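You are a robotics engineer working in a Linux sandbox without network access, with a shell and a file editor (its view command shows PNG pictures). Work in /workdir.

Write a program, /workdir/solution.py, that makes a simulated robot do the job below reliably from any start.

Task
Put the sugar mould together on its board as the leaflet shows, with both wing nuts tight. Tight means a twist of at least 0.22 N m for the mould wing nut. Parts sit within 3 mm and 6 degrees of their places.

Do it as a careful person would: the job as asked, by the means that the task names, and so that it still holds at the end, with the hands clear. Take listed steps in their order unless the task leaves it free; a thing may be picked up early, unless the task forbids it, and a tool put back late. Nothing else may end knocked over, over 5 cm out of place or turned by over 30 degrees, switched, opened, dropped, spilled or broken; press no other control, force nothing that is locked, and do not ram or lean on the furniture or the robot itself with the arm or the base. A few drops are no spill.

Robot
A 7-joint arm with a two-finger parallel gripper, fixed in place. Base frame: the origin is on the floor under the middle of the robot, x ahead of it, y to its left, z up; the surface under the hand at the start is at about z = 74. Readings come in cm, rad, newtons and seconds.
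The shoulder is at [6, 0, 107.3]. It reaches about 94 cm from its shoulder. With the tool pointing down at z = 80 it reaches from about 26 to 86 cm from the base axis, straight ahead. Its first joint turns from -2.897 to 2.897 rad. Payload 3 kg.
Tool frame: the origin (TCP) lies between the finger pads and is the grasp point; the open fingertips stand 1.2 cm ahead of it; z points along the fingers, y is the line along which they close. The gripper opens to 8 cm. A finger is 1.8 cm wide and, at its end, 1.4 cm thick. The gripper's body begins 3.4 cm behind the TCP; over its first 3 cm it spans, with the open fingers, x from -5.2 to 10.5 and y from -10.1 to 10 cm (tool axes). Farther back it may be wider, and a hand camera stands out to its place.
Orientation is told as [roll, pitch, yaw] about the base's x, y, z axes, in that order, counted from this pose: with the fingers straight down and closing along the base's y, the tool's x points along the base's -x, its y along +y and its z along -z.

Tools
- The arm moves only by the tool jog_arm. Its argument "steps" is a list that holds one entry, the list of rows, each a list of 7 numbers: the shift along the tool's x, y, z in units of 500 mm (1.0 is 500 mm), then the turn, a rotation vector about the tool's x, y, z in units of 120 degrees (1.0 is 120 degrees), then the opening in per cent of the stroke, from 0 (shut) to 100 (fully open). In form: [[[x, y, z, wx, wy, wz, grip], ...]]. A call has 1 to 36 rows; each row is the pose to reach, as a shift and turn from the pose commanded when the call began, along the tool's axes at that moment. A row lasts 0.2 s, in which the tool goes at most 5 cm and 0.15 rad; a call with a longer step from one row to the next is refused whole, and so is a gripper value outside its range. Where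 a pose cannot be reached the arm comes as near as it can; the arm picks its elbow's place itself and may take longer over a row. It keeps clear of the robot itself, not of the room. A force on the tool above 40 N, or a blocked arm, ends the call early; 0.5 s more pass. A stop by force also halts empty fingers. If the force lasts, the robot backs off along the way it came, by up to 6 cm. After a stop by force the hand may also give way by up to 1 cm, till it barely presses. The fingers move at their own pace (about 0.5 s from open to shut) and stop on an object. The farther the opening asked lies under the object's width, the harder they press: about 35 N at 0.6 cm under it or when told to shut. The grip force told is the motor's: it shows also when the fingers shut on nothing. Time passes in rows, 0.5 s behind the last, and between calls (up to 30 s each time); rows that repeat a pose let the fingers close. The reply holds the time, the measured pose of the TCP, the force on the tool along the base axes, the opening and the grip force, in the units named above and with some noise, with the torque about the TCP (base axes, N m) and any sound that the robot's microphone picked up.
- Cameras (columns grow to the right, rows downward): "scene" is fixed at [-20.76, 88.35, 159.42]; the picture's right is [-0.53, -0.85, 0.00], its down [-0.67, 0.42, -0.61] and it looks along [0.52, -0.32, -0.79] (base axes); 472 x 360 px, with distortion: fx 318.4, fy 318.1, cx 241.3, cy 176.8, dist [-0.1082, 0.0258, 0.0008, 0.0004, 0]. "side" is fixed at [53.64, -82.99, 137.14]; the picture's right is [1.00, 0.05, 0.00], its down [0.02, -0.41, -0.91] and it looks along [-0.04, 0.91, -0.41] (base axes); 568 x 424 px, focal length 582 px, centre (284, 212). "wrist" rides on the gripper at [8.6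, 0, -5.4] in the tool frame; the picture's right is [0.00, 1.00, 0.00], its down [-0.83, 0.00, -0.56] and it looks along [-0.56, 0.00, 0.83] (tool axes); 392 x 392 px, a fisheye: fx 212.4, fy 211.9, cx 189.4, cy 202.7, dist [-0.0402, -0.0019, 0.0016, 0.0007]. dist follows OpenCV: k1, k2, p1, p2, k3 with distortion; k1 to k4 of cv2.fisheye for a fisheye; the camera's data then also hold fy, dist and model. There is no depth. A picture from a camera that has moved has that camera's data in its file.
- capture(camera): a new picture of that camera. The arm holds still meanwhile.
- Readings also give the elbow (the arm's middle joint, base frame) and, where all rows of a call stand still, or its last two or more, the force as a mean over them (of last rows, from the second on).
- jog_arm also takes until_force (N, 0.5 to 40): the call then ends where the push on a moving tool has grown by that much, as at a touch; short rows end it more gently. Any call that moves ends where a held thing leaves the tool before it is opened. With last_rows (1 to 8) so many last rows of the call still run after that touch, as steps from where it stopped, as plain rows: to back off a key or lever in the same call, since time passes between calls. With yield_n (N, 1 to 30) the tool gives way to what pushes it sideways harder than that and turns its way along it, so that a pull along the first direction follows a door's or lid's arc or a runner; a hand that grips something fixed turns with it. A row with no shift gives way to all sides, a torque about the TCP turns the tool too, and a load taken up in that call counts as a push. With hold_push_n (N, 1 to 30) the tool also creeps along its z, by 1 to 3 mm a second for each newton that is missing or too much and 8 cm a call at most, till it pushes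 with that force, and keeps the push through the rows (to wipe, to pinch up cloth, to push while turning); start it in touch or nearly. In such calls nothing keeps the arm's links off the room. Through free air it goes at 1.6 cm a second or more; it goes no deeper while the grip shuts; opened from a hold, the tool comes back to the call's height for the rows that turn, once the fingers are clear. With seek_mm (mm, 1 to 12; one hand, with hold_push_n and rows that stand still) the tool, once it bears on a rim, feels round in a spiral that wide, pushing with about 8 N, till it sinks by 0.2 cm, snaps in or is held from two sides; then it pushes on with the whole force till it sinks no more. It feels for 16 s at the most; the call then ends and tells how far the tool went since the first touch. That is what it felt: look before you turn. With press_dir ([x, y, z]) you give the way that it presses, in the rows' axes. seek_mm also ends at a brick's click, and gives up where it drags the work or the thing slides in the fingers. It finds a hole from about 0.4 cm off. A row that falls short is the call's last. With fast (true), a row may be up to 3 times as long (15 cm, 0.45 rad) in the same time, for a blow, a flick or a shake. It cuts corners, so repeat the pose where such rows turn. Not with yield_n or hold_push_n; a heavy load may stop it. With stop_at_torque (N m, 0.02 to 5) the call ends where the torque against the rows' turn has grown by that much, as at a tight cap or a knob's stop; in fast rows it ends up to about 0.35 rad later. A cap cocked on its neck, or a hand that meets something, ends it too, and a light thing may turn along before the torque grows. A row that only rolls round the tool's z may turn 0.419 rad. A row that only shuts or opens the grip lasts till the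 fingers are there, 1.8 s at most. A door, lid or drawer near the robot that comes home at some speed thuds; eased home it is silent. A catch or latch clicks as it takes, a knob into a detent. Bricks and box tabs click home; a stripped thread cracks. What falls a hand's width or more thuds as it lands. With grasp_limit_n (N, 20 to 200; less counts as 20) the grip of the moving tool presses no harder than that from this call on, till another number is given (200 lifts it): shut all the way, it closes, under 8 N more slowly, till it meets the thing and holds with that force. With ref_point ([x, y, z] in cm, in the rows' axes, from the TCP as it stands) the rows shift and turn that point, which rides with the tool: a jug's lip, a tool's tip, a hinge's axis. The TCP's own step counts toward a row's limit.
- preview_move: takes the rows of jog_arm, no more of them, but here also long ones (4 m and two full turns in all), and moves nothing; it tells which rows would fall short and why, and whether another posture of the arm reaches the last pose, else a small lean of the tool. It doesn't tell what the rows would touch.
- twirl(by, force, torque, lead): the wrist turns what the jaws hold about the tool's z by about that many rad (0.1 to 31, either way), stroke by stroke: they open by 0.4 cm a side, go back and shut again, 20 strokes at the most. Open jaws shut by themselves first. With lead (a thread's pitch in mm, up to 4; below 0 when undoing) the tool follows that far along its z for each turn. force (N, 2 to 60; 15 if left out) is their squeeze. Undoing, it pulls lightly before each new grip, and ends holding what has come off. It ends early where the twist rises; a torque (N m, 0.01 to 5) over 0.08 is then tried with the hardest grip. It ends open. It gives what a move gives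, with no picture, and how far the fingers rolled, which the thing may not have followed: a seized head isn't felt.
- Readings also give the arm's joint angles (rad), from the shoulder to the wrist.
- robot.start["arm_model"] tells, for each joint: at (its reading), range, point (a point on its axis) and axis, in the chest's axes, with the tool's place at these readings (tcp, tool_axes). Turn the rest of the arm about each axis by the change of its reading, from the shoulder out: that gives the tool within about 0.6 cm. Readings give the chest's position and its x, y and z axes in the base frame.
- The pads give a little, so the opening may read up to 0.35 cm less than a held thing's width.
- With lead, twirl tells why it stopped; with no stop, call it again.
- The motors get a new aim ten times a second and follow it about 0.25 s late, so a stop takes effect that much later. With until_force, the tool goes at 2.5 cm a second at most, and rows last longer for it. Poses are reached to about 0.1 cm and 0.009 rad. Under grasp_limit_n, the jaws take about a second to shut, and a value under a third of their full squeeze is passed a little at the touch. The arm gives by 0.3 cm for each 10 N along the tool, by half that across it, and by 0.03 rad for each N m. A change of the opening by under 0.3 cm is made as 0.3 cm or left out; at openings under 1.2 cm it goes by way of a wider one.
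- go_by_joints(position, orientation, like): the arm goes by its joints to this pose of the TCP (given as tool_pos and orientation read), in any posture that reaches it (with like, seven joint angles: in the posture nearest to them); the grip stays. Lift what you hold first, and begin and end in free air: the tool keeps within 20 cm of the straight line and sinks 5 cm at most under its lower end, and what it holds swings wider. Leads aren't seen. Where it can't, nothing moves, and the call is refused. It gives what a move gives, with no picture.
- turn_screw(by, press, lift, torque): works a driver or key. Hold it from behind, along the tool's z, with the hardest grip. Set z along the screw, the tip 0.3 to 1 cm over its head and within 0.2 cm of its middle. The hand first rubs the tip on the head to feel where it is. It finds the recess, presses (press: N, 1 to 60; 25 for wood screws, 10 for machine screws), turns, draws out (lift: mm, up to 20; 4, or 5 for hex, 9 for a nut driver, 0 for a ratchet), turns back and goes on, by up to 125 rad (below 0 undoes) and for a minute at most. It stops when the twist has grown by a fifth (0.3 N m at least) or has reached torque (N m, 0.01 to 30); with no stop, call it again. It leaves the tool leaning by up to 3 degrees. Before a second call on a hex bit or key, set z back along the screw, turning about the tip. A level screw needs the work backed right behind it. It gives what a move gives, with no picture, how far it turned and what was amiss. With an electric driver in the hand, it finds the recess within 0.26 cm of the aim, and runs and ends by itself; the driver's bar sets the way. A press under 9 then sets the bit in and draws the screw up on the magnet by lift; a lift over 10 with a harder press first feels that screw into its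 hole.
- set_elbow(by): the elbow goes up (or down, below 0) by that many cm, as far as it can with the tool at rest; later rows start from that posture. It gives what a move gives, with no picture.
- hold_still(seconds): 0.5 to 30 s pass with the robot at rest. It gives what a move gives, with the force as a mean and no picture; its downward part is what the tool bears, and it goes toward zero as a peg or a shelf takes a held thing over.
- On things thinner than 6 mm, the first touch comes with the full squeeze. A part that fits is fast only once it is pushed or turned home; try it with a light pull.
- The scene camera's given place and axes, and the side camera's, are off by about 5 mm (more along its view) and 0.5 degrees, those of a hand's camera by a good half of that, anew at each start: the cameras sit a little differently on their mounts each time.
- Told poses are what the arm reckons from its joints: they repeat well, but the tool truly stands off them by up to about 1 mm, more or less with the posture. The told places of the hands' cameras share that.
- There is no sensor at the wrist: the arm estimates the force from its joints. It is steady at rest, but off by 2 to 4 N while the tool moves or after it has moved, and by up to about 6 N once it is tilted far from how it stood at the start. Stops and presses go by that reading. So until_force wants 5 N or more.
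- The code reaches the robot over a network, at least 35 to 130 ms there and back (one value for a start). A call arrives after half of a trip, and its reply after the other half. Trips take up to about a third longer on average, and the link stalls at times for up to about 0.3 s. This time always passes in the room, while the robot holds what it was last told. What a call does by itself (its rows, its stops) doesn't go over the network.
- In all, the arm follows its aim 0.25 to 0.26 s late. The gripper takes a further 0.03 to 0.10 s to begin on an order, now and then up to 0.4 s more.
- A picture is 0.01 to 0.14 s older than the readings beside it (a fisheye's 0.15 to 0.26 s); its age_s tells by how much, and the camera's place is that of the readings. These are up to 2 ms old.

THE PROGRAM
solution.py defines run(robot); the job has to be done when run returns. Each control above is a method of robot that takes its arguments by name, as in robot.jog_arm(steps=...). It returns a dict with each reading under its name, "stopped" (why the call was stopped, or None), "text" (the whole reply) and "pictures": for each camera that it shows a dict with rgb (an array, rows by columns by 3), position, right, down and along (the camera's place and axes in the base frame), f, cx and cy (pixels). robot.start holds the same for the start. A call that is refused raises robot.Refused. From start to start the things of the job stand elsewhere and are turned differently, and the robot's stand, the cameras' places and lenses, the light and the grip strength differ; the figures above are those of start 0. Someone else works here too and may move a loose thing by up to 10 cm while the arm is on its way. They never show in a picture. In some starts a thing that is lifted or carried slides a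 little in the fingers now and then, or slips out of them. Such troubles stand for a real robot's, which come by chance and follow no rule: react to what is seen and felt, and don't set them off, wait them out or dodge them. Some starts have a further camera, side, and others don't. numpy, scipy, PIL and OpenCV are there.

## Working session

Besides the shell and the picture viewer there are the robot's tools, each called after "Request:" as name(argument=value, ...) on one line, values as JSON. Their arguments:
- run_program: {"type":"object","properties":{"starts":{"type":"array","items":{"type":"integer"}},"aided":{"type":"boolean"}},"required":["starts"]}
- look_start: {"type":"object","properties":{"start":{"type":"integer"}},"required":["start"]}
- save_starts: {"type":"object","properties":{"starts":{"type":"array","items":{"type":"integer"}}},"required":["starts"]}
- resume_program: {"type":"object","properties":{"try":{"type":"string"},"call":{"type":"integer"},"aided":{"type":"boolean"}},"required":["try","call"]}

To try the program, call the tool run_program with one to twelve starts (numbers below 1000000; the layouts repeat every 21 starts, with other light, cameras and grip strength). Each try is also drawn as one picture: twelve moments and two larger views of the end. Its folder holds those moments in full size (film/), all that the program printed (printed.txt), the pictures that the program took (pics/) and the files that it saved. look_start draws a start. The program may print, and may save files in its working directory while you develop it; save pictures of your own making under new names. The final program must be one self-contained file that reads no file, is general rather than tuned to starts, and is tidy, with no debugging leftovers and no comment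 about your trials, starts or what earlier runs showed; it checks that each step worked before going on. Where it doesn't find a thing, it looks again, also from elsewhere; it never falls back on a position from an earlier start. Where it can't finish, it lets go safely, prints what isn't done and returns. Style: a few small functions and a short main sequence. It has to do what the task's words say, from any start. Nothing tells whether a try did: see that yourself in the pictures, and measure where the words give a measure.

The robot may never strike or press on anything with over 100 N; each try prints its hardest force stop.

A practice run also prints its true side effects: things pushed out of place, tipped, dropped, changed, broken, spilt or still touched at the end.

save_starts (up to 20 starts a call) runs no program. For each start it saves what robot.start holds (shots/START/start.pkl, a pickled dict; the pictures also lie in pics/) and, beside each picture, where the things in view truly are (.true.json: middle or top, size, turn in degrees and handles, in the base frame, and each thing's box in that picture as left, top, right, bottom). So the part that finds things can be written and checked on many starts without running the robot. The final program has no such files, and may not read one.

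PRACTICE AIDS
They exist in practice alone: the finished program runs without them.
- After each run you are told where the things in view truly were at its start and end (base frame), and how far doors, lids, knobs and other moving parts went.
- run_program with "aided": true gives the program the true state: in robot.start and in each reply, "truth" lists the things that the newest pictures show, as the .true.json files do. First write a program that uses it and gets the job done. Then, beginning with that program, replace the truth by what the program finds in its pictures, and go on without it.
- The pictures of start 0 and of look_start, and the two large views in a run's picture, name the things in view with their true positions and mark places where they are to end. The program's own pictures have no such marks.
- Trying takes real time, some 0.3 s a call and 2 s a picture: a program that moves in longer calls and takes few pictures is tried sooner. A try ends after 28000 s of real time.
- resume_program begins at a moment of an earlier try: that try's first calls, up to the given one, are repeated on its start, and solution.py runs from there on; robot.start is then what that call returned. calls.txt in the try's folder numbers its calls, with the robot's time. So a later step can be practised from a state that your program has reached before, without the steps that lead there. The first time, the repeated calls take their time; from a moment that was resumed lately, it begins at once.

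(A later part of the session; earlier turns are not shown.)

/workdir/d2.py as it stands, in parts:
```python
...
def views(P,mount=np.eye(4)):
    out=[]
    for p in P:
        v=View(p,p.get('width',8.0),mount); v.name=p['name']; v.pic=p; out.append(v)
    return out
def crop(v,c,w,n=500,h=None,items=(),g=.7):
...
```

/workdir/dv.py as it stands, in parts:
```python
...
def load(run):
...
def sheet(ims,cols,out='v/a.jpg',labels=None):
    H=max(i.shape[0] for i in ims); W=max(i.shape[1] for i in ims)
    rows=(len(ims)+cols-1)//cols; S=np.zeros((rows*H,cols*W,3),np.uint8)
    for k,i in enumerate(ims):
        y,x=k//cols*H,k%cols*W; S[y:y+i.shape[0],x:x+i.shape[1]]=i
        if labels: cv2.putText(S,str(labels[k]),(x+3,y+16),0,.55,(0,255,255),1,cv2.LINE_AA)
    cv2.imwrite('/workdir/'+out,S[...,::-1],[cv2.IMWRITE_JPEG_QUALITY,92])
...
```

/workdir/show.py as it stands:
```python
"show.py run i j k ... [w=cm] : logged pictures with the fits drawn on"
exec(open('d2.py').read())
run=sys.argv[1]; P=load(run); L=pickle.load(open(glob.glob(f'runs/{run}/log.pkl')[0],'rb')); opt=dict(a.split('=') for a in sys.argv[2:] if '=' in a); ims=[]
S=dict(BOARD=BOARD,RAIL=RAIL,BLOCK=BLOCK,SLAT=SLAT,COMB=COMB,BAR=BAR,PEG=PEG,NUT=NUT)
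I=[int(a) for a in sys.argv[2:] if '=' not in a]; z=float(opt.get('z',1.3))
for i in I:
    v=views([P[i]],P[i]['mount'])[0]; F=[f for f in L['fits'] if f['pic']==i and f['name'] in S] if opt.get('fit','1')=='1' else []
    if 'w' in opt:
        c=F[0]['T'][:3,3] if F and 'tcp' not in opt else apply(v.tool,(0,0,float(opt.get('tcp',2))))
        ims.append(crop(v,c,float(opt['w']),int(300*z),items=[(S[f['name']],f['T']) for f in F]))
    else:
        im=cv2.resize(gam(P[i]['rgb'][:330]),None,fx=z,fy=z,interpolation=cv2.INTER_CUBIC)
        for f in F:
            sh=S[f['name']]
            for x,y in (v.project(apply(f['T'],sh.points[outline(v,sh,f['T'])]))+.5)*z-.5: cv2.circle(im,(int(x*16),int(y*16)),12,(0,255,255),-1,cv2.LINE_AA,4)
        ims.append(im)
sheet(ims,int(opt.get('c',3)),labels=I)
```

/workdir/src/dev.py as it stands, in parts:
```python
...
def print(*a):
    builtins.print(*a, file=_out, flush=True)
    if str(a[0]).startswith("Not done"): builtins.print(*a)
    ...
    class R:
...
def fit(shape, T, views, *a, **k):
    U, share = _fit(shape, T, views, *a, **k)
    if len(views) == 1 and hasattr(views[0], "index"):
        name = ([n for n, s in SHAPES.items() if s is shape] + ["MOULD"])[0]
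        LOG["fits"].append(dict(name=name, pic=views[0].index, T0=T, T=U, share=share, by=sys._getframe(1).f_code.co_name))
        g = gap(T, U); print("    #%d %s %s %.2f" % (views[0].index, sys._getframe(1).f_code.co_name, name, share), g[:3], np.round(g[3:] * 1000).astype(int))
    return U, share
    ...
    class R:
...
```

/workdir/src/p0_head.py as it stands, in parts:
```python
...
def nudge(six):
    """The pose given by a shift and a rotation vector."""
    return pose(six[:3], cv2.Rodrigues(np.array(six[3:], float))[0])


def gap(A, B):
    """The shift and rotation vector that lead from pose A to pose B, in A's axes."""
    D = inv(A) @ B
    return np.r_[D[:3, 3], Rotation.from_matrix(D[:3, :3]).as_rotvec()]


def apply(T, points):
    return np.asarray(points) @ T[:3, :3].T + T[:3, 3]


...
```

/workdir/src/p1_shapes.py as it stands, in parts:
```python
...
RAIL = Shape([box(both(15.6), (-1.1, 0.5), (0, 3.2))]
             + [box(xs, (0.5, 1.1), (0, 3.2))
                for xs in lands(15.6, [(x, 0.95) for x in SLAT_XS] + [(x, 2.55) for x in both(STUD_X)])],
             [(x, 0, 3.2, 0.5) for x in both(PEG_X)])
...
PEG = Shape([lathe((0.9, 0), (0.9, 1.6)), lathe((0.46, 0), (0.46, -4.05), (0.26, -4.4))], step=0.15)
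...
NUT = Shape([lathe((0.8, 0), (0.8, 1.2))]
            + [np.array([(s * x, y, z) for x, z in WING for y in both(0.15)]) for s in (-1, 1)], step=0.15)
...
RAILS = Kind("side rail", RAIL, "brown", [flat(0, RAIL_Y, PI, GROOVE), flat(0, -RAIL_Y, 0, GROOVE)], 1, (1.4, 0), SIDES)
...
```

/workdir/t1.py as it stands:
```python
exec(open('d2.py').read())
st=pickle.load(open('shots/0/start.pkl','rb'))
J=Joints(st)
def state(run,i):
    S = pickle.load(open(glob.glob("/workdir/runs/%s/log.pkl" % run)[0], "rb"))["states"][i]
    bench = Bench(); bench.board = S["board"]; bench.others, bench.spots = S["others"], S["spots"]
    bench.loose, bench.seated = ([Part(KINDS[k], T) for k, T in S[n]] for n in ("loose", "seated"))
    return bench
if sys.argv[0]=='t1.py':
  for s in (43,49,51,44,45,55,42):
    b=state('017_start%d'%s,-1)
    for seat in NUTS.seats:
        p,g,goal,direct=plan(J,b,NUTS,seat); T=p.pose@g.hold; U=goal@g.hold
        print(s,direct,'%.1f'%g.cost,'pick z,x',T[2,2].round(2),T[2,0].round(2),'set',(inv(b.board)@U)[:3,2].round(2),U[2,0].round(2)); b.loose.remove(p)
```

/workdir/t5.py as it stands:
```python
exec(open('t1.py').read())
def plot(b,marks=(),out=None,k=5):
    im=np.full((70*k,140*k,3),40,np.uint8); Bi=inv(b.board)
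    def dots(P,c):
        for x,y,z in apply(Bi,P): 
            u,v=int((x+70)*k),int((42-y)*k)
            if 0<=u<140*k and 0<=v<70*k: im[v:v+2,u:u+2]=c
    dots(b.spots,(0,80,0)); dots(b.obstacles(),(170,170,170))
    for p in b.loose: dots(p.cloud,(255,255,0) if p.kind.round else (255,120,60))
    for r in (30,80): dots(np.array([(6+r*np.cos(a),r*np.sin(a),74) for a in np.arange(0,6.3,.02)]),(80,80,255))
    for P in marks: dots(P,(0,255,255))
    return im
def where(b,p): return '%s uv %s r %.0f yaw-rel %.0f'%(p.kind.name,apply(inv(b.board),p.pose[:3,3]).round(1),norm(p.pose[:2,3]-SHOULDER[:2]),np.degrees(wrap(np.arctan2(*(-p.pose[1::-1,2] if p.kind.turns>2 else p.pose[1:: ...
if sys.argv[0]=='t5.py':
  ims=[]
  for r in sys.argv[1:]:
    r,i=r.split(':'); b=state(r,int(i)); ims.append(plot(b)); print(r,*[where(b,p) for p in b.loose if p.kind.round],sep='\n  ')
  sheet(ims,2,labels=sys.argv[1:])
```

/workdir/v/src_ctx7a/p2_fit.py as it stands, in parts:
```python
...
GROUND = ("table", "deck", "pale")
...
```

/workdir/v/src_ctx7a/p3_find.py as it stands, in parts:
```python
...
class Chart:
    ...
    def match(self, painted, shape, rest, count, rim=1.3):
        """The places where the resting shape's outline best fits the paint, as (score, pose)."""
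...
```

View /workdir/v/b.jpg

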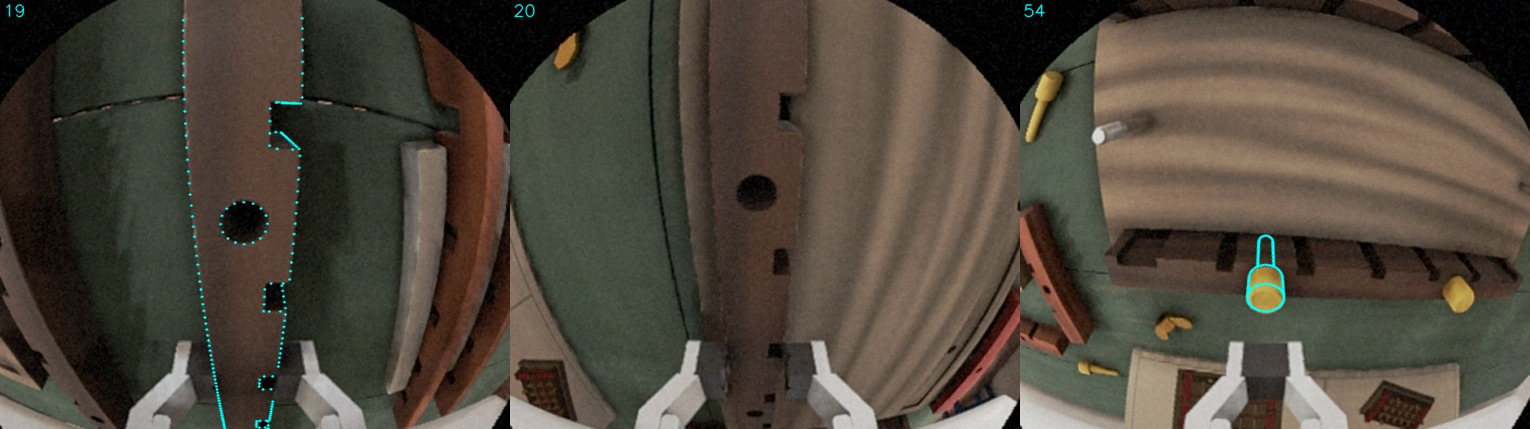

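View /workdir/v/c.jpg

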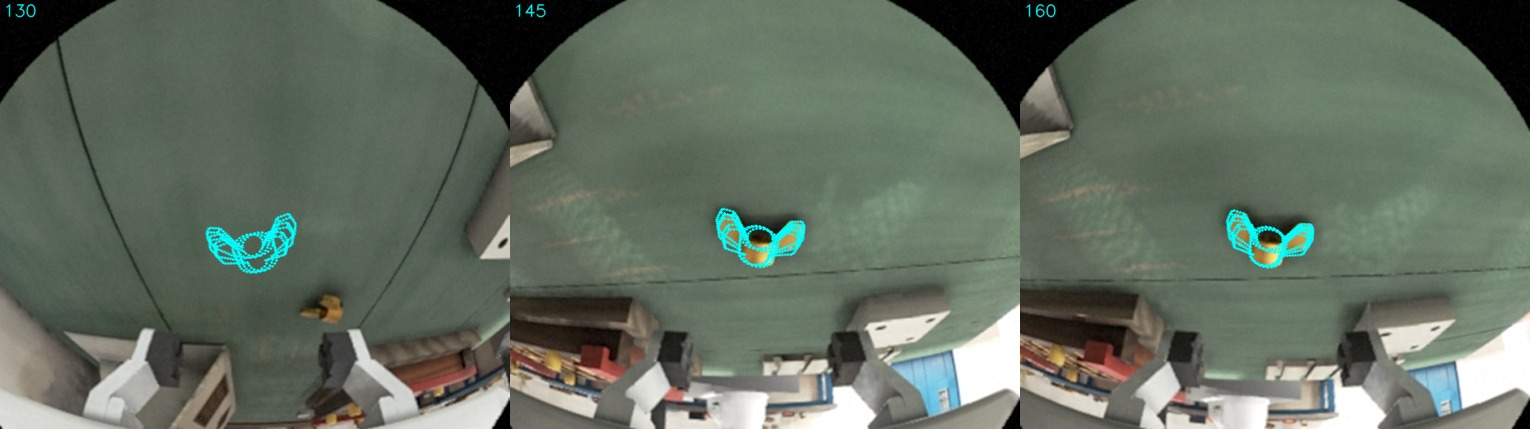

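View /workdir/v/a.jpg

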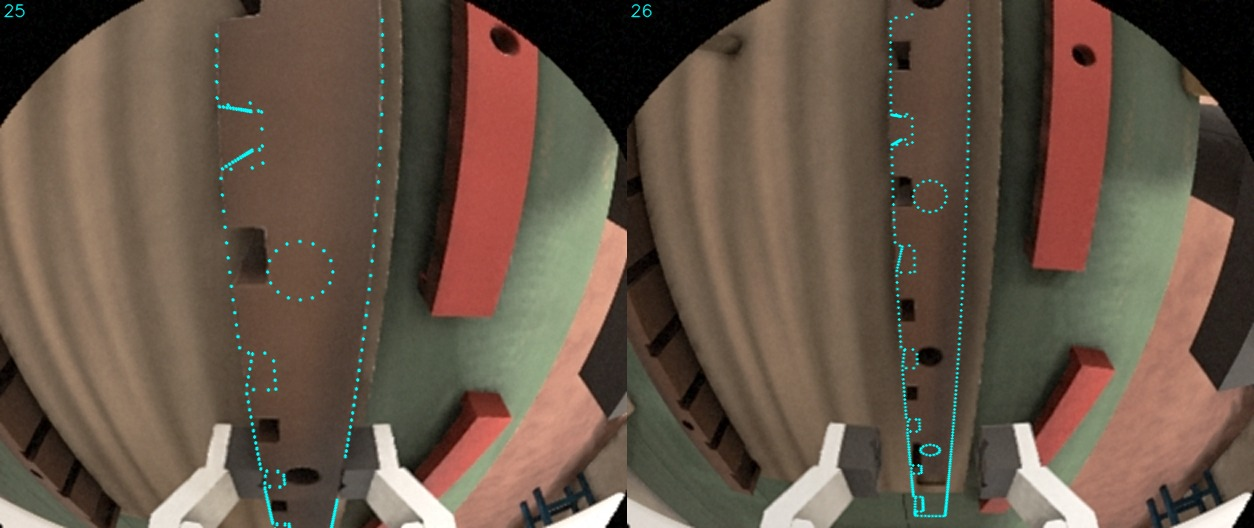

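```bash
cd /workdir; python show.py 045_start88 145 160 c=2 w=6 z=1.7 fit=0 tcp=6; cat d2.py | head -40; cat dv.py | head -30
```

```text
import pickle,glob,json,time,os,sys
for f in sorted(glob.glob('/workdir/src/p[0-9]*.py')): exec(compile(open(f).read(),f,'exec'))
np.set_printoptions(precision=3,suppress=True,linewidth=200)
from dv import sheet,gam,truth,load
def views(P,mount=np.eye(4)):
    out=[]
    for p in P:
        v=View(p,p.get('width',8.0),mount); v.name=p['name']; v.pic=p; out.append(v)
    return out
def crop(v,c,w,n=500,h=None,items=(),g=.7):
    h=h or w; C=v.camera; c=np.asarray(c,float); d=unit(c-C[:3,3]); r=-C[:3,0]; r=unit(r-d*(r@d)); dn=np.cross(d,r); m=int(n*h/w)
    A,B=np.meshgrid(np.linspace(-w/2,w/2,n),np.linspace(-h/2,h/2,m))
    im=gam(v.sample(v.project(c+A[...,None]*r+B[...,None]*dn),v.rgb,cv2.INTER_CUBIC).clip(0,255),g)
    for sh,T in items:
        q=apply(T,sh.points[outline(v,sh,T,[])])-C[:3,3]; q=q*(norm(c-C[:3,3])/(q@d))[:,None]
        for x,y in zip((q@r/w+.5)*(n-1),(q@dn/h+.5)*(m-1)):
            if abs(x)<5000 and abs(y)<5000: cv2.circle(im,(int(x*16),int(y*16)),14,(0,255,255),-1,cv2.LINE_AA,4)
    return im
def six(T): return np.r_[T[:3,3],Rotation.from_matrix(T[:3,:3]).as_euler('xyz')]
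def dims(shape,sets,sym=(0,1),perview=.03,minn=8,lens=False):
    "sets: list of (T,views,others). linear solve for mirrored plane offsets"
    keys={}; blocks=[]
    def key(p,n):
        q=p.copy(); m=n.copy()
        for a in sym:
            if q[a]<0 or (abs(q[a])<1e-6 and m[a]<0): q[a]*=-1; m[a]*=-1
        k=int(np.argmax(abs(m)))
        if abs(m[k])>.9999: return [(f'{"xyz"[k]}={q[k]:.2f}',m[k])]
        return None
    R=[];n0=0
    for T,V,others in sets:
        base=n0; n0+=6
        for v in V:
            idx=outline(v,shape,T,others)
            if len(idx)<6: continue
            p,n,px,c=find_edges(v,shape,T,idx,.1); M=inv(v.camera)@T
            f=lambda q:((v.pixels(apply(M,q))-px)*n).sum(1)
            r=f(p); G=np.array([f(p+1e-4*e)-r for e in np.eye(3)]).T/1e-4
            Jp=np.c_[G,np.cross(p,G)]; vb=n0; n0+=6
            for i in range(len(idx)):
import sys; sys.path.insert(0,'/workdir/src')
from geo import *
import pickle,glob
def load(run):
    f=(glob.glob(f'/workdir/runs/{run}/pics.pkl')+glob.glob(f'/workdir/runs/{run}*/pics.pkl'))[0]; P=pickle.load(open(f,'rb'))
    if 'rgb' not in P[0]:
        import json
        F=sorted(glob.glob(f[:-4]+'/*_wrist.json'),key=lambda n:int(n.split('/')[-1].split('_')[0])); F=[n for n in F if '/000_' not in n]
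        class Lazy(dict):
            def __missing__(s,k):
                if k!='rgb': raise KeyError(k)
                return cv2.imread(s['file'][:-4]+'png')[...,::-1]
        P=[Lazy(p,file=n) for p,n in zip(P,F)]
    return P
def aim(pic,c,w,n=600,h=None,gamma=0.75):
    "virtual pinhole view centred on c, w cm wide at c, z up"
    h=h or w; p=np.asarray(pic['position']); d=np.asarray(c,float)-p; d/=np.linalg.norm(d)
    r=-np.asarray(pic['right']); r=r-d*(r@d); r/=np.linalg.norm(r); dn=np.cross(d,r)
    A,B=np.meshgrid(np.linspace(-w/2,w/2,n),np.linspace(-h/2,h/2,int(n*h/w)))
    uv=project(pic,np.asarray(c)+A[...,None]*r+B[...,None]*dn).astype(np.float32)
    return gam(cv2.remap(pic['rgb'],uv[...,0],uv[...,1],cv2.INTER_CUBIC),gamma)
def gam(im,g=0.75): return (255*(im/255.)**g).astype(np.uint8)
def sheet(ims,cols,out='v/a.jpg',labels=None):
    H=max(i.shape[0] for i in ims); W=max(i.shape[1] for i in ims)
    rows=(len(ims)+cols-1)//cols; S=np.zeros((rows*H,cols*W,3),np.uint8)
    for k,i in enumerate(ims):
        y,x=k//cols*H,k%cols*W; S[y:y+i.shape[0],x:x+i.shape[1]]=i
        if labels: cv2.putText(S,str(labels[k]),(x+3,y+16),0,.55,(0,255,255),1,cv2.LINE_AA)
    cv2.imwrite('/workdir/'+out,S[...,::-1],[cv2.IMWRITE_JPEG_QUALITY,92])
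import json
```

View /workdir/v/a.jpg

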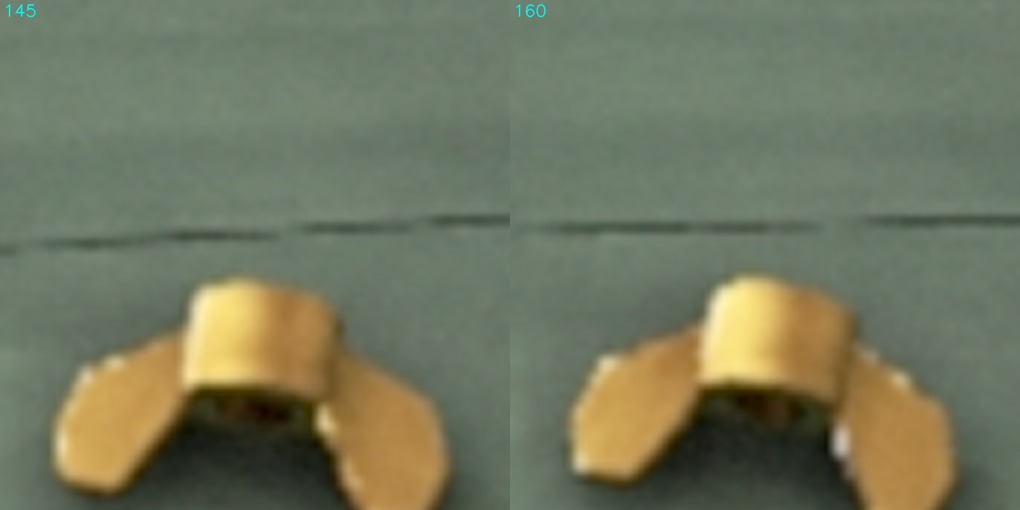

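```bash
cd /workdir; cat > t16.py <<'EOF'
"t16.py run pic... : multi-start nut fit"
exec(open('d2.py').read())
run=sys.argv[1]; P=load(run); L=pickle.load(open(glob.glob(f'runs/{run}/log.pkl')[0],'rb')); ims=[]
for i in map(int,sys.argv[2:]):
    v=views([P[i]],P[i]['mount'])[0]; F=[f for f in L['fits'] if f['pic']==i and f['name']=='NUT']; T0=F[0]['T0']
    rng=np.random.default_rng(0); R=[]
    for k in range(40):
        T=T0@nudge(rng.normal(0,1,6)*(.1,.1,.1,.2,.1,.2))
        U,s=fit(NUT,T,[v],(.5,.5,.1,.3,.3,.3),(.3,.15,.06,.06),(),GROUND,True); R.append((s,U))
    R.sort(key=lambda r:-r[0])
    for s,U in R[:4]: print(i,'%.2f'%s,gap(T0,U),U[2])
    for T in (F[0]['T'],R[0][1]): ims.append(crop(v,apply(T,(0,0,1)),6,400,items=[(NUT,T)]))
sheet(ims,4)
EOF
python t16.py 045_start88 145 160
```

```text
145 0.72 [-0.222  0.456  0.158  0.414  0.118 -0.006] [ 0.001  0.882 -0.472 75.406]
145 0.71 [-0.265  0.343  0.029  0.413  0.143 -0.048] [-0.032  0.88  -0.474 75.304]
145 0.71 [-0.249  0.391  0.089  0.406  0.141 -0.039] [-0.025  0.884 -0.467 75.346]
145 0.70 [-0.248  0.398  0.103  0.4    0.145 -0.045] [-0.03   0.886 -0.462 75.352]
160 0.75 [-0.191  0.351  0.021  0.443  0.082 -0.044] [-0.018  0.876 -0.481 75.29 ]
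160 0.74 [-0.203  0.329  0.     0.44   0.09  -0.051] [-0.023  0.878 -0.479 75.27 ]
160 0.74 [-0.22   0.278 -0.052  0.439  0.097 -0.067] [-0.036  0.878 -0.478 75.221]
160 0.73 [-0.218  0.298 -0.034  0.441  0.097 -0.06 ] [-0.03   0.877 -0.48  75.24 ]
```

View /workdir/v/a.jpg

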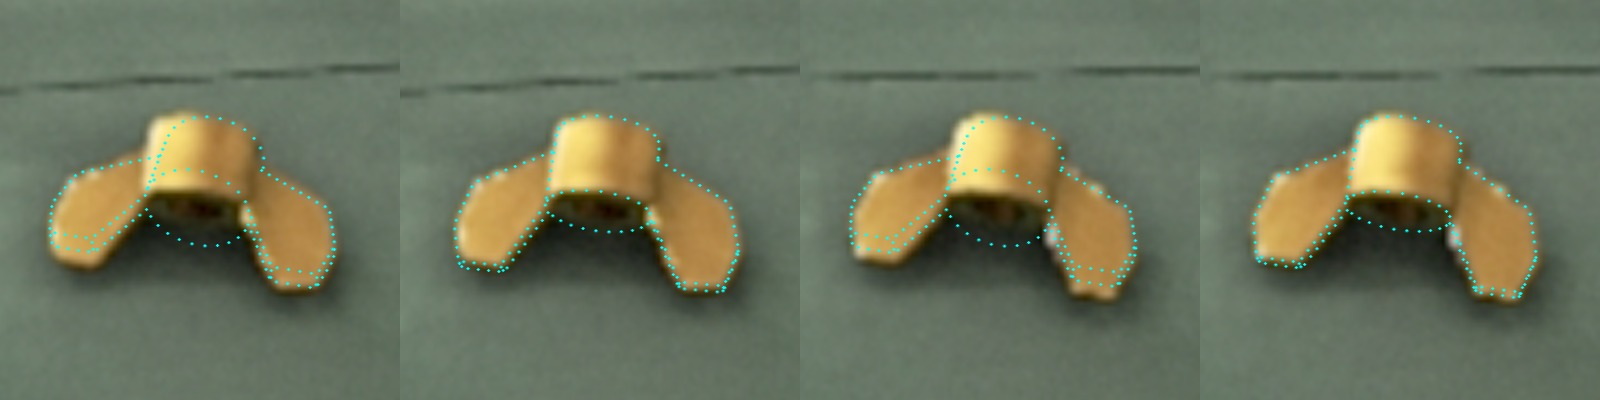

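```bash
cd /workdir; grep -v "check_hold\|locate_mould\|pin_down" runs/045_start87/log.txt | sed -n '38,110p' | cut -c1-150
```

```text
    stock locking peg [23.8  -2.56  0.72] up [-0.    0.99  0.11]
    stock locking peg [26.84 28.26  0.72] up [0.   0.99 0.11]
    stock locking peg [6.36 8.   8.41] up [-0.02  0.05 -1.  ]
locking peg cost 1.0 t 442.2 RELAY w 0.9 2.3 [-0.    0.75 -1.29] [ 0. -1. -0.] call 308
    #69 approach PEG 0.90 [ 0.05 -0.04 -0.07] [ 9 10  1]
    reached [ 0.05 -0.02 -0.01] [2.7, 0.0, 1.0]
    #70 take PEG 0.88 [0.01 0.05 0.14] [-4 -4  0]
locking peg cost 0.5 t 508.9 direct w 1.8 3.3 [-0.    0.71  0.73] [ 0.   -0.84 -0.55] call 330
    #72 approach PEG 0.71 [ 0.05  0.01 -0.09] [-1  6  1]
    reached [0.01 0.01 0.  ] [2.9, 0.3, 0.2]
    #73 take PEG 0.85 [ 0.03 -0.1   0.1 ] [-24 -10   0]
    !! t=542.7 stopped in row 3: the force on the tool changed by as much as was aske [] [2.3, 0.5, 0.2] 0.69
    down 1.36 [ 0.23  0.03  1.36  5.64 -8.06  3.96]
    !! t=551.0 stopped in row 2: it sank and bears again, or is held from two sides;  ['the tool went since the first touch: [0.39, -0.62, -1.69]'] [3
    felt -0.38 [  0.88   0.53  -0.38  -3.97 -20.73   3.34]
    #78 inspect PEG 0.64 [-0.02 -0.03  0.01] [-1  0  0]
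    seat [-0.02 -0.03  0.01 -0.68  0.12  0.  ] 0.64
locking peg cost 1.8 t 568.9 RELAY w 1.8 3.2 [-0.14  0.9   0.91] [ 0.15 -0.99 -0.  ] call 365
    #79 approach PEG 0.81 [-0.03  0.01 -0.08] [-6 -1  0]
    reached [-0.02 -0.02 -0.01] [2.1, -1.9, -1.6]
    #80 take PEG 0.80 [-0.01  0.01 -0.07] [-5 -8  0]
    !! t=598.6 stopped in row 3: the held thing left the tool; the commanded pose is  [] [2.8, -1.1, -1.4] 0.0
MISHAP the arm was stopped on its way 598.6 [72.95 42.64 86.84] 0.0 call 374
    stock locking peg [10.42 20.69  0.73] up [0.   0.99 0.11]
    stock locking peg [25.99 27.4   0.73] up [0.   0.99 0.11]
locking peg cost 1.8 t 659.9 RELAY w 1.8 3.2 [-0.13  0.89  0.91] [ 0.15 -0.99 -0.  ] call 429
    #95 approach PEG 0.80 [-0.04  0.02 -0.13] [ -8 -16  -2]
    reached [ 0.02  0.01 -0.02] [1.8, -0.6, 1.4]
    #96 take PEG 0.79 [-0.02 -0.03 -0.07] [-12  -6   0]
    !! t=723.2 stopped in row 6: the force on the tool changed by as much as was aske [] [1.7, 2.0, -0.8] 1.6
locking peg cost 0.3 t 727.1 direct w 1.8 3.3 [0.   0.71 0.81] [-0.   -0.76 -0.64] call 450
    #98 approach PEG 0.77 [ 0.71 -0.   -0.  ] [ 0 83  9]
locking peg cost 0.5 t 736.2 direct w 1.8 3.3 [0.   0.71 0.72] [-0.   -0.84 -0.55] call 455
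    #99 approach PEG 0.71 [ 0.01  0.   -0.03] [-1  3  0]
    reached [ 0.05 -0.01  0.09] [1.5, 0.3, -0.3]
    #100 take PEG 0.88 [ 0.02 -0.08  0.06] [-46   2   0]
    !! t=759.8 stopped in row 5: the force on the tool changed by as much as was aske [] [1.2, -0.5, 4.7] 1.64
    down 1.34 [-0.06 -0.06  1.34  8.05  2.93  0.12]
    !! t=777.0 None ['the tool went since the first touch: [-0.23, 0.2, -0.13]'] [2.8, -0.9, 9.7] 1.64
    felt 1.26 [ 0.11 -0.41  1.26  5.07 10.04  4.55]
    !! t=793.8 None ['the tool went since the first touch: [0.01, 0.03, -0.44]'] [-1.0, 2.0, 9.5] 1.64
    felt 0.92 [ 0.11 -0.32  0.92 11.71 -8.67  7.72]
    !! t=802.6 stopped in row 2: it sank and bears again, or is held from two sides;  ['the tool went since the first touch: [-0.45, -0.06, -2.91]'] [
    felt -2.06 [  0.58  -0.07  -2.06 156.75 -21.62  -3.54]
    #105 inspect PEG 0.36 [ 0.01 -0.   -0.  ] [0 0 0]
    seat [ 0.01 -0.   -0.    0.03  0.02  0.  ] 0.36
MISHAP the locking peg does not sit in its place 819.9 [24.97 43.72 86.01] 0.0 call 484
    stock locking peg [10.39 20.7   0.75] up [0.   0.99 0.11]
    stock locking peg [ -7.95 -12.4    0.76] up [-0.    0.99  0.11]
MISHAP no way was found to take the locking peg 873.5 [ 5.17 70.27 97.69] 8.0 call 539
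    stock locking peg [ -8.01 -12.42   0.77] up [-0.    0.99  0.11]
    stock locking peg [10.38 20.71  0.72] up [0.   0.99 0.11]
MISHAP no way was found to take the locking peg 960.9 [-2.91 71.49 97.63] 8.0 call 594
    stock locking peg [ -7.98 -12.39   0.77] up [-0.    0.99  0.11]
    stock locking peg [10.4  20.71  0.73] up [0.   0.99 0.11]
locking peg cost 1.2 t 1044.5 SLIDE w 0 0 [-0.49  2.2   1.16] [-0.3  -0.95 -0.1 ] call 649
    #148 approach PEG 0.65 [-0.02 -0.    0.04] [-3  0  0]
    !! t=1086.2 stopped in row 9: the force on the tool changed by as much as was aske [] [1.3, -3.5, 1.1] 0.0
    slid [2.7, -2.9, 1.8] [-2.52  1.68 -0.2 ] [-2.43  1.71 -0.  ]
    stock locking peg [ 8.69 20.73  0.74] up [-0.    0.99  0.11]
    stock locking peg [ -7.93 -12.42   0.76] up [-0.    0.99  0.11]
locking peg cost 1.2 t 1141.0 SLIDE w 0 0 [-0.49  2.2   1.26] [-0.29 -0.95 -0.11] call 709
    #162 approach PEG 0.75 [ 0.04 -0.    0.05] [-3  4  0]
    !! t=1184.2 stopped in row 10: the force on the tool changed by as much as was ask [] [1.7, -2.2, -0.2] 0.0
    slid [3.6, -1.4, 3.2] [-2.52  1.82 -0.19] [-2.43  1.66 -0.  ]
    stock locking peg [ -8.   -12.41   0.75] up [-0.    0.99  0.11]
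    stock locking peg [ 7.77 20.01  0.76] up [-0.    0.99  0.11]
locking peg cost 0.0 t 1241.2 SLIDE w 0 0 [-0.01  2.    1.24] [ 0.   -0.99 -0.11] call 769
    #176 approach PEG 0.70 [-0.01 -0.01  0.05] [-1  8  1]
    !! t=1282.7 stopped in row 8: the force on the tool changed by as much as was aske [] [2.0, -1.6, 0.4] 0.0
    slid [0.7, -0.2, 4.3] [-2.78 -0.5  -0.08] [-2.96 -0.53  0.01]
    stock locking peg [ 7.21 18.58  0.74] up [-0.    0.99  0.11]
    stock locking peg [ -7.98 -12.38   0.76] up [-0.    0.99  0.11]
```

```bash
cd /workdir; sed -n '40,47p' runs/045_start89/log.txt | cut -c1-150;  sed -n '78,101p' runs/045_start90/log.txt | grep -v locate | cut -c1-150; sed -n '355,368p' runs/045_start91/log.txt | cut -c1-150; sed -n '320,326p' runs/045_start86/log.txt | cut -c1-150; python t5.py 045_start87:-1
```

```text
locking peg cost 0.8 t 206.7 direct w 1.8 3.3 [-0.    0.67  0.75] [ 0.   -0.9  -0.43] call 135
    #31 approach PEG 0.74 [-0.01  0.03 -0.05] [-4  5  0]
    !! t=221.6 stopped in row 10: the force on the tool changed by as much as was ask [] [-1.1, -0.8, 0.0] 3.3
    reached [0.03 0.09 2.62] [-1.1, -0.8, 0.0]
MISHAP the fingers met something beside the locking peg 221.6 [58.2  42.9  78.34] 3.3 call 141
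    stock locking peg [32.47 22.24  0.73] up [-0.    0.99  0.11]
    stock locking peg [18.38 18.12  0.76] up [-0.    0.99  0.11]
    stock locking peg [21.12  9.51  0.76] up [-0.    0.99  0.11]
    #38 check_hold PEG 0.77 [ 0.   -0.03 -0.  ] [7 1 0]
    #38 check_hold PEG 0.76 [-0. -0. -0.] [0 0 0]
    #39 check_hold PEG 0.71 [-0. -0.  0.] [ 2 -1  0]
    #39 check_hold PEG 0.72 [0. 0. 0.] [0 0 0]
    !! t=318.5 stopped in row 5: the force on the tool changed by as much as was aske [] [2.9, -0.9, 0.9] 1.66
    down 1.37 [ 0.05  0.13  1.37 -0.87 -1.7   0.99]
    !! t=335.7 None ['the tool went since the first touch: [0.07, 0.14, -0.29]'] [-0.1, -1.5, 7.1] 1.69
    #40 check_hold PEG 0.46 [ 0.02  0.01 -0.01] [ 4 -9  0]
    #40 check_hold PEG 0.69 [-0.02 -0.    0.19] [ 0 -3  0]
    #40 check_hold PEG 0.37 [ 0.03  0.   -0.  ] [0 0 0]
    felt 1.39 [ -0.11   0.1    1.39   0.71 -20.72  16.4 ]
    !! t=352.6 None ['the tool went since the first touch: [-0.07, -0.1, -0.27]'] [2.2, -1.5, 8.6] 1.69
    #41 check_hold PEG 0.54 [-0.05 -0.07 -0.05] [-16   5   0]
    #41 check_hold PEG 0.78 [-0.07  0.    0.12] [-12  19   0]
    #41 check_hold PEG 0.51 [-0.05 -0.   -0.  ] [0 0 0]
    felt 1.36 [ -0.07   0.03   1.36   2.45 -20.63  -0.24]
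    !! t=369.4 None ['the tool went since the first touch: [-0.15, 0.0, -0.5]'] [2.9, 1.8, 9.0] 1.69
    #42 check_hold PEG 0.58 [ 0.01 -0.1   0.09] [-21   2   0]
    #42 check_hold PEG 0.47 [ 0.01 -0.    0.  ] [0 0 0]
    felt 0.95 [ -0.    -0.21   0.95 -23.12 -13.25   6.86]
MISHAP the locking peg would not go in 370.9 [38.73 45.67 84.39] 1.69 call 186
    #44 check_hold PEG 0.62 [ 0.02  0.02 -0.03] [7 4 0]
wing nut cost 0.3 t 1178.5 direct w 4.1 5.6 [0.05 0.44 1.44] [ 0.16 -0.76 -0.62] call 665
    #134 approach NUT 0.33 [ 0.09  0.05 -0.13] [ 33 -59 -18]
    #134 approach NUT 0.36 [ 0.07  0.03 -0.04] [ 38 -76   8]
    #134 approach NUT 0.36 [-0.17  0.02  0.04] [17 85  9]
    #134 approach NUT 0.31 [-0.06  0.01  0.03] [-6 20 16]
    #134 approach NUT 0.29 [ 0.05 -0.03 -0.05] [-34  13 -12]
    #134 approach NUT 0.35 [-0.1  -0.03 -0.03] [ -5  57 -46]
MISHAP the wing nut is no longer where it was 1188.7 [57.19 37.09 86.89] 5.58 call 669
    stock wing nut [-13.5    4.53   7.21] up [-0.39  0.92  0.  ]
wing nut cost 0.3 t 1257.7 direct w 4.1 5.6 [0.05 0.44 1.44] [ 0.16 -0.76 -0.62] call 725
    #149 approach NUT 0.71 [-0.13  0.02 -0.12] [29 23 13]
    #149 approach NUT 0.35 [-0.   -0.01 -0.26] [ 14 -31   4]
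    #149 approach NUT 0.36 [-0.04 -0.02 -0.01] [-14  17 -31]
    #149 approach NUT 0.46 [-0.03 -0.1  -0.11] [  3 -16   2]
clamp bar cost 2.8 t 1031.7 direct w 2.6 3.4 [ 5.  -0.   2.4] [-0.39  0.   -0.92] call 639
    #130 approach BAR 0.91 [-0.01  0.    0.01] [ 0 -2 -2]
    reached [0.05 0.   0.  ] [-0.3, -3.9, 1.6]
    #131 take BAR 0.83 [-0.05 -0.04  0.02] [ 1 -1  1]
    !! t=1051.0 stopped in row 7: the held thing left the tool; the commanded pose is  [] [-1.8, -0.1, -0.3] 0.0
MISHAP the clamp bar did not come up 1051.0 [37.47 -5.42 81.92] 0.0 call 648
    stock clamp bar [ 13.01 -14.64   1.04] up [0. 0. 1.]
045_start87
  wing nut uv [52.5 15.3  0.8] r 79 yaw-rel -132
  locking peg uv [ -9.3 -11.9   0.9] r 45 yaw-rel -136
  wing nut uv [14.7 16.1  0.8] r 68 yaw-rel -140
  locking peg uv [-26.9  -3.6   0.9] r 62 yaw-rel 136
```

```bash
cd /workdir; grep -n "#10[0-4]" runs/045_start87/log.txt | cut -c1-120; cat > t17.py <<'EOF'
"t17.py run pic... : peg over hole, with the mould drawn"
exec(open('d2.py').read())
ims=[];lab=[]
for a in sys.argv[1:]:
    run,i=a.split(':'); i=int(i)
    P=load(run); L=pickle.load(open(glob.glob(f'runs/{run}/log.pkl')[0],'rb'))
    v=views([P[i]],P[i]['mount'])[0]; F=[f for f in L['fits'] if f['pic']==i]
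    peg=max([f for f in F if f['name']=='PEG'][:-1] or F[:1],key=lambda f:f['share'])['T']; B=[f for f in F if f['name']=='MOULD']
    items=[(PEG,peg)]+([(RAIL,B[0]['T']@s) for s in RAILS.seats] if B else [])
    for it in ([],items): ims.append(crop(v,apply(peg,(0,0,-2.5)),9,380,items=it)); lab.append(a)
sheet(ims,4,labels=lab)
EOF
python t17.py 045_start87:102 045_start87:103 045_start90:39 045_start90:40
```

```text
176:    #100 take PEG 0.88 [ 0.02 -0.08  0.06] [-46   2   0]
177:    #101 check_hold PEG 0.94 [-0.01 -0.07  0.  ] [10  0  0]
178:    #101 check_hold PEG 0.87 [-0.01 -0.02 -0.  ] [0 0 0]
179:    #101 locate_mould MOULD 0.68 [ 0.02 -0.02  0.06] [ 1  0 -2]
183:    #102 check_hold PEG 0.75 [ 0.01 -0.06  0.05] [-3  2  0]
184:    #102 check_hold PEG 0.74 [0.   0.   0.01] [0 0 0]
187:    #103 check_hold PEG 0.56 [0.01 0.11 0.09] [14 -9  0]
188:    #103 check_hold PEG 0.40 [0. 0. 0.] [0 0 0]
191:    #104 check_hold PEG 0.34 [ 0.01  0.01 -0.02] [1 0 0]
192:    #104 check_hold PEG 0.46 [ 0.03 -0.07 -0.09] [  7 -11   0]
193:    #104 check_hold PEG 0.44 [-0.09 -0.03  0.04] [-6 -1  0]
194:    #104 check_hold PEG 0.39 [ 0.   -0.01  0.04] [-6 -3  0]
195:    #104 check_hold PEG 0.48 [-0.02  0.03 -0.01] [-12  -8   0]
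196:    #104 check_hold PEG 0.48 [-0.04  0.05  0.09] [ 2 -6  0]
197:    #104 check_hold PEG 0.41 [ 0.08 -0.01  0.05] [-1 -1  0]
198:    #104 check_hold PEG 0.18 [ 0.07 -0.02 -0.07] [ 6 -5  0]
199:    #104 check_hold PEG 0.42 [-0.07 -0.05 -0.14] [ 9 -4  0]
200:    #104 check_hold PEG 0.36 [-0.09 -0.04 -0.14] [1 7 0]
201:    #104 check_hold PEG 0.46 [ 0.07 -0.03 -0.15] [6 6 0]
202:    #104 check_hold PEG 0.36 [-0.02 -0.   -0.  ] [0 0 0]
```

View /workdir/v/a.jpg

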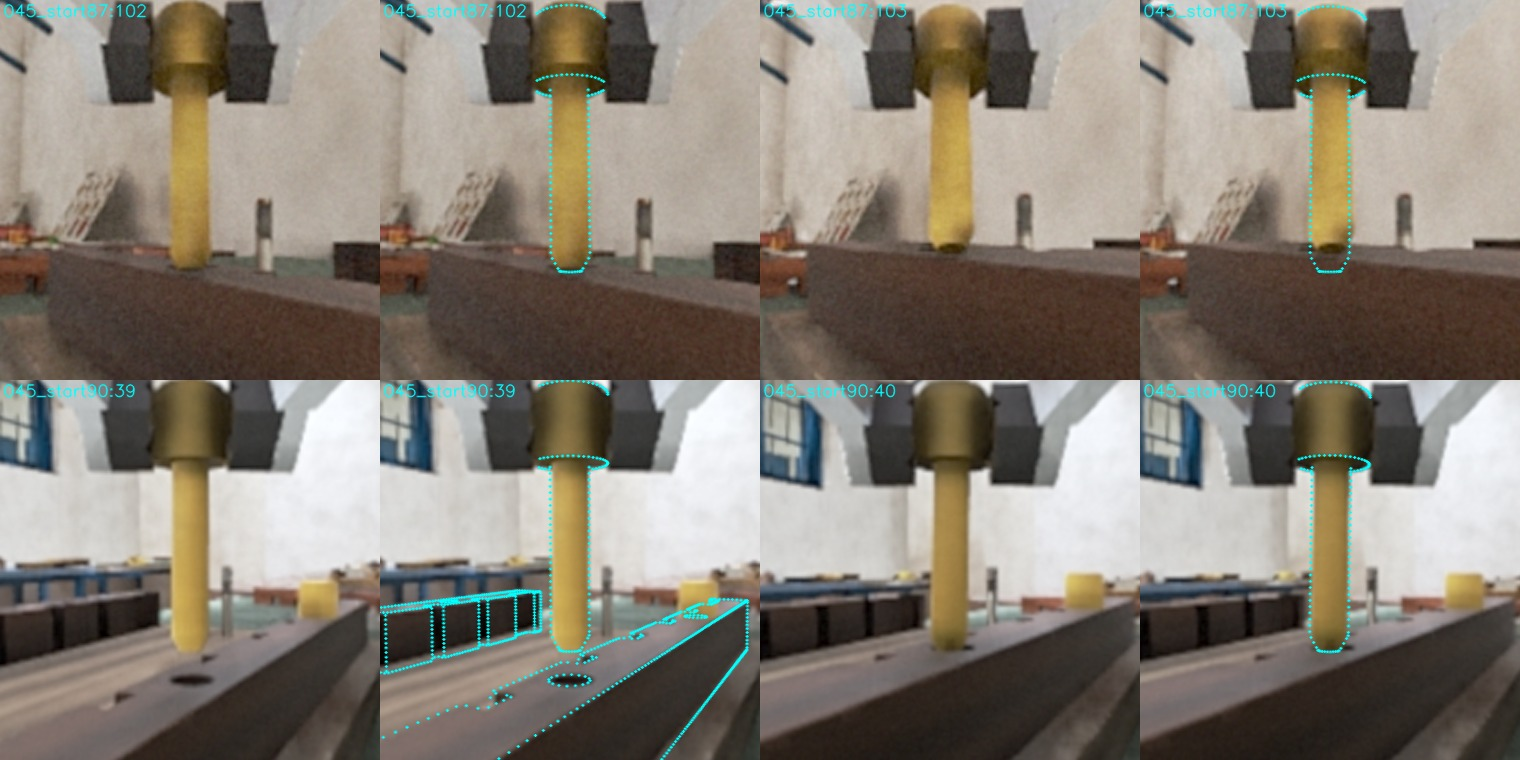

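```bash
cd /workdir; cat > t18.py <<'EOF'
"peg insertions: tip shift by the fits vs. outcome"
exec(open('d2.py').read())
import re
rows=[]
for d in sorted(glob.glob('runs/045_*')+glob.glob('runs/034_*')+glob.glob('runs/033_*')):
    try: L=pickle.load(open(d+'/log.pkl','rb')); P=pickle.load(open(d+'/pics.pkl','rb'))
    except: continue
    lines=open(d+'/log.txt').read().split('\n'); take=None; last=None
    for l in lines:
        if ' cost ' in l: take=None; direct='direct' in l and 'peg' in l; hdr=l
        m=re.match(r'\s+#(\d+) (take|check_hold) PEG',l)
        if m and direct:
            i=int(m[1])
            if m[2]=='take': take=i
            last=i
        if l.strip().startswith('down') and take is not None:
            F=[f for f in L['fits'] if f['pic']==take and f['by']=='take'][0]; G=[f for f in L['fits'] if f['pic']==last and f['name']=='PEG']
            G=max(G[:-1],key=lambda f:f['share'])
            H0=inv(P[take]['tool'])@F['T0']; H1=inv(P[last]['tool'])@G['T']
            tip=apply(inv(H0)@H1,(0,0,-4.4))-(0,0,-4.4); s=np.sign(H0[2,1])
            rows.append((tip[1]*s,tip[0],tip[2],float(l.split()[1]),np.degrees(np.arcsin(-H0[2,2])),d[5:],take)); take=None
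rows.sort()
print(len(rows))
for r in rows:
    if r[3]>.25: print('MISS depth %.2f side %.2f along %.2f down %.2f slant %.0f'%r[:5],*r[5:])
a=np.array([r[:5] for r in rows]); ok=a[:,3]<=.25
print('ok depth pct',np.percentile(a[ok,0],[0,5,25,50,75,95,100])); print('ok side',np.percentile(a[ok,1],[0,5,25,50,75,95,100]))
EOF
python t18.py
```

```text
116
MISS depth -0.01 side -0.01 along -0.01 down 1.20 slant 33 034_start12 48
MISS depth 0.05 side 0.04 along -0.08 down 1.25 slant 17 033_start68 28
MISS depth 0.12 side -0.25 along 0.33 down 1.36 slant 33 045_start87 73
MISS depth 0.14 side 0.26 along 0.03 down 1.26 slant 26 045_start85 32
MISS depth 0.19 side 0.05 along -0.00 down 1.35 slant 40 045_start90 30
MISS depth 0.22 side 0.07 along -0.06 down 1.37 slant 40 045_start90 59
MISS depth 0.22 side 0.01 along 0.01 down 1.37 slant 40 045_start86 67
MISS depth 0.23 side 0.06 along -0.00 down 1.37 slant 40 045_start90 36
MISS depth 0.25 side -0.04 along -0.06 down 1.38 slant 40 034_start12 30
MISS depth 0.31 side 0.01 along 0.07 down 1.34 slant 33 045_start87 100
MISS depth 0.32 side 0.04 along -0.01 down 1.37 slant 40 045_start93 38
MISS depth 0.34 side 0.06 along 0.05 down 1.38 slant 33 033_start70 29
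MISS depth 0.37 side 0.06 along 0.07 down 1.38 slant 33 033_start66 35
MISS depth 0.39 side 0.01 along -0.03 down 1.35 slant 40 045_start93 28
ok depth pct [-0.2   -0.131 -0.015  0.057  0.214  0.353  0.755]
ok side [-0.104 -0.062 -0.034 -0.013  0.032  0.067  0.118]
```

```bash
cd /workdir; cat >> t18.py <<'EOF'
for lo,hi in ((-90,12),(12,22),(22,30),(30,36),(36,50),(50,99)):
    k=(a[:,4]>lo)&(a[:,4]<=hi); print(lo,hi,' '.join('%.2f%s'%(d,'' if o else '*') for d,o in zip(a[k,0],ok[k])))
EOF
python t18.py | tail -6; python t17.py 045_start93:29 045_start93:39 045_start90:37 045_start87:101
```

```text
-90 12 -0.19 -0.15 -0.09 -0.01 0.00 0.03 0.04 0.05 0.05 0.06 0.06 0.07 0.07 0.10 0.23 0.34 0.49
12 22 -0.11 -0.07 -0.06 -0.05 -0.04 -0.04 -0.03 -0.03 -0.03 -0.03 -0.02 -0.00 0.01 0.02 0.02 0.03 0.03 0.04 0.04 0.05* 0.06 0.08 0.08 0.22 0.28
22 30 -0.20 -0.20 -0.14 -0.09 -0.07 -0.01 -0.01 0.14* 0.16
30 36 -0.13 -0.04 -0.03 -0.03 -0.02 -0.02 -0.02 -0.01 -0.01 -0.01 -0.01 -0.01 -0.01* 0.02 0.02 0.12* 0.16 0.20 0.21 0.24 0.24 0.24 0.31* 0.34* 0.35 0.37*
36 50 0.10 0.12 0.13 0.13 0.15 0.18 0.19 0.19 0.19 0.19* 0.20 0.20 0.20 0.21 0.21 0.21 0.21 0.22* 0.22* 0.23 0.23* 0.24 0.24 0.24 0.25* 0.26 0.26 0.28 0.28 0.28 0.30 0.32* 0.32 0.34 0.39* 0.40 0.61 0.61 0.75
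50 99 
```

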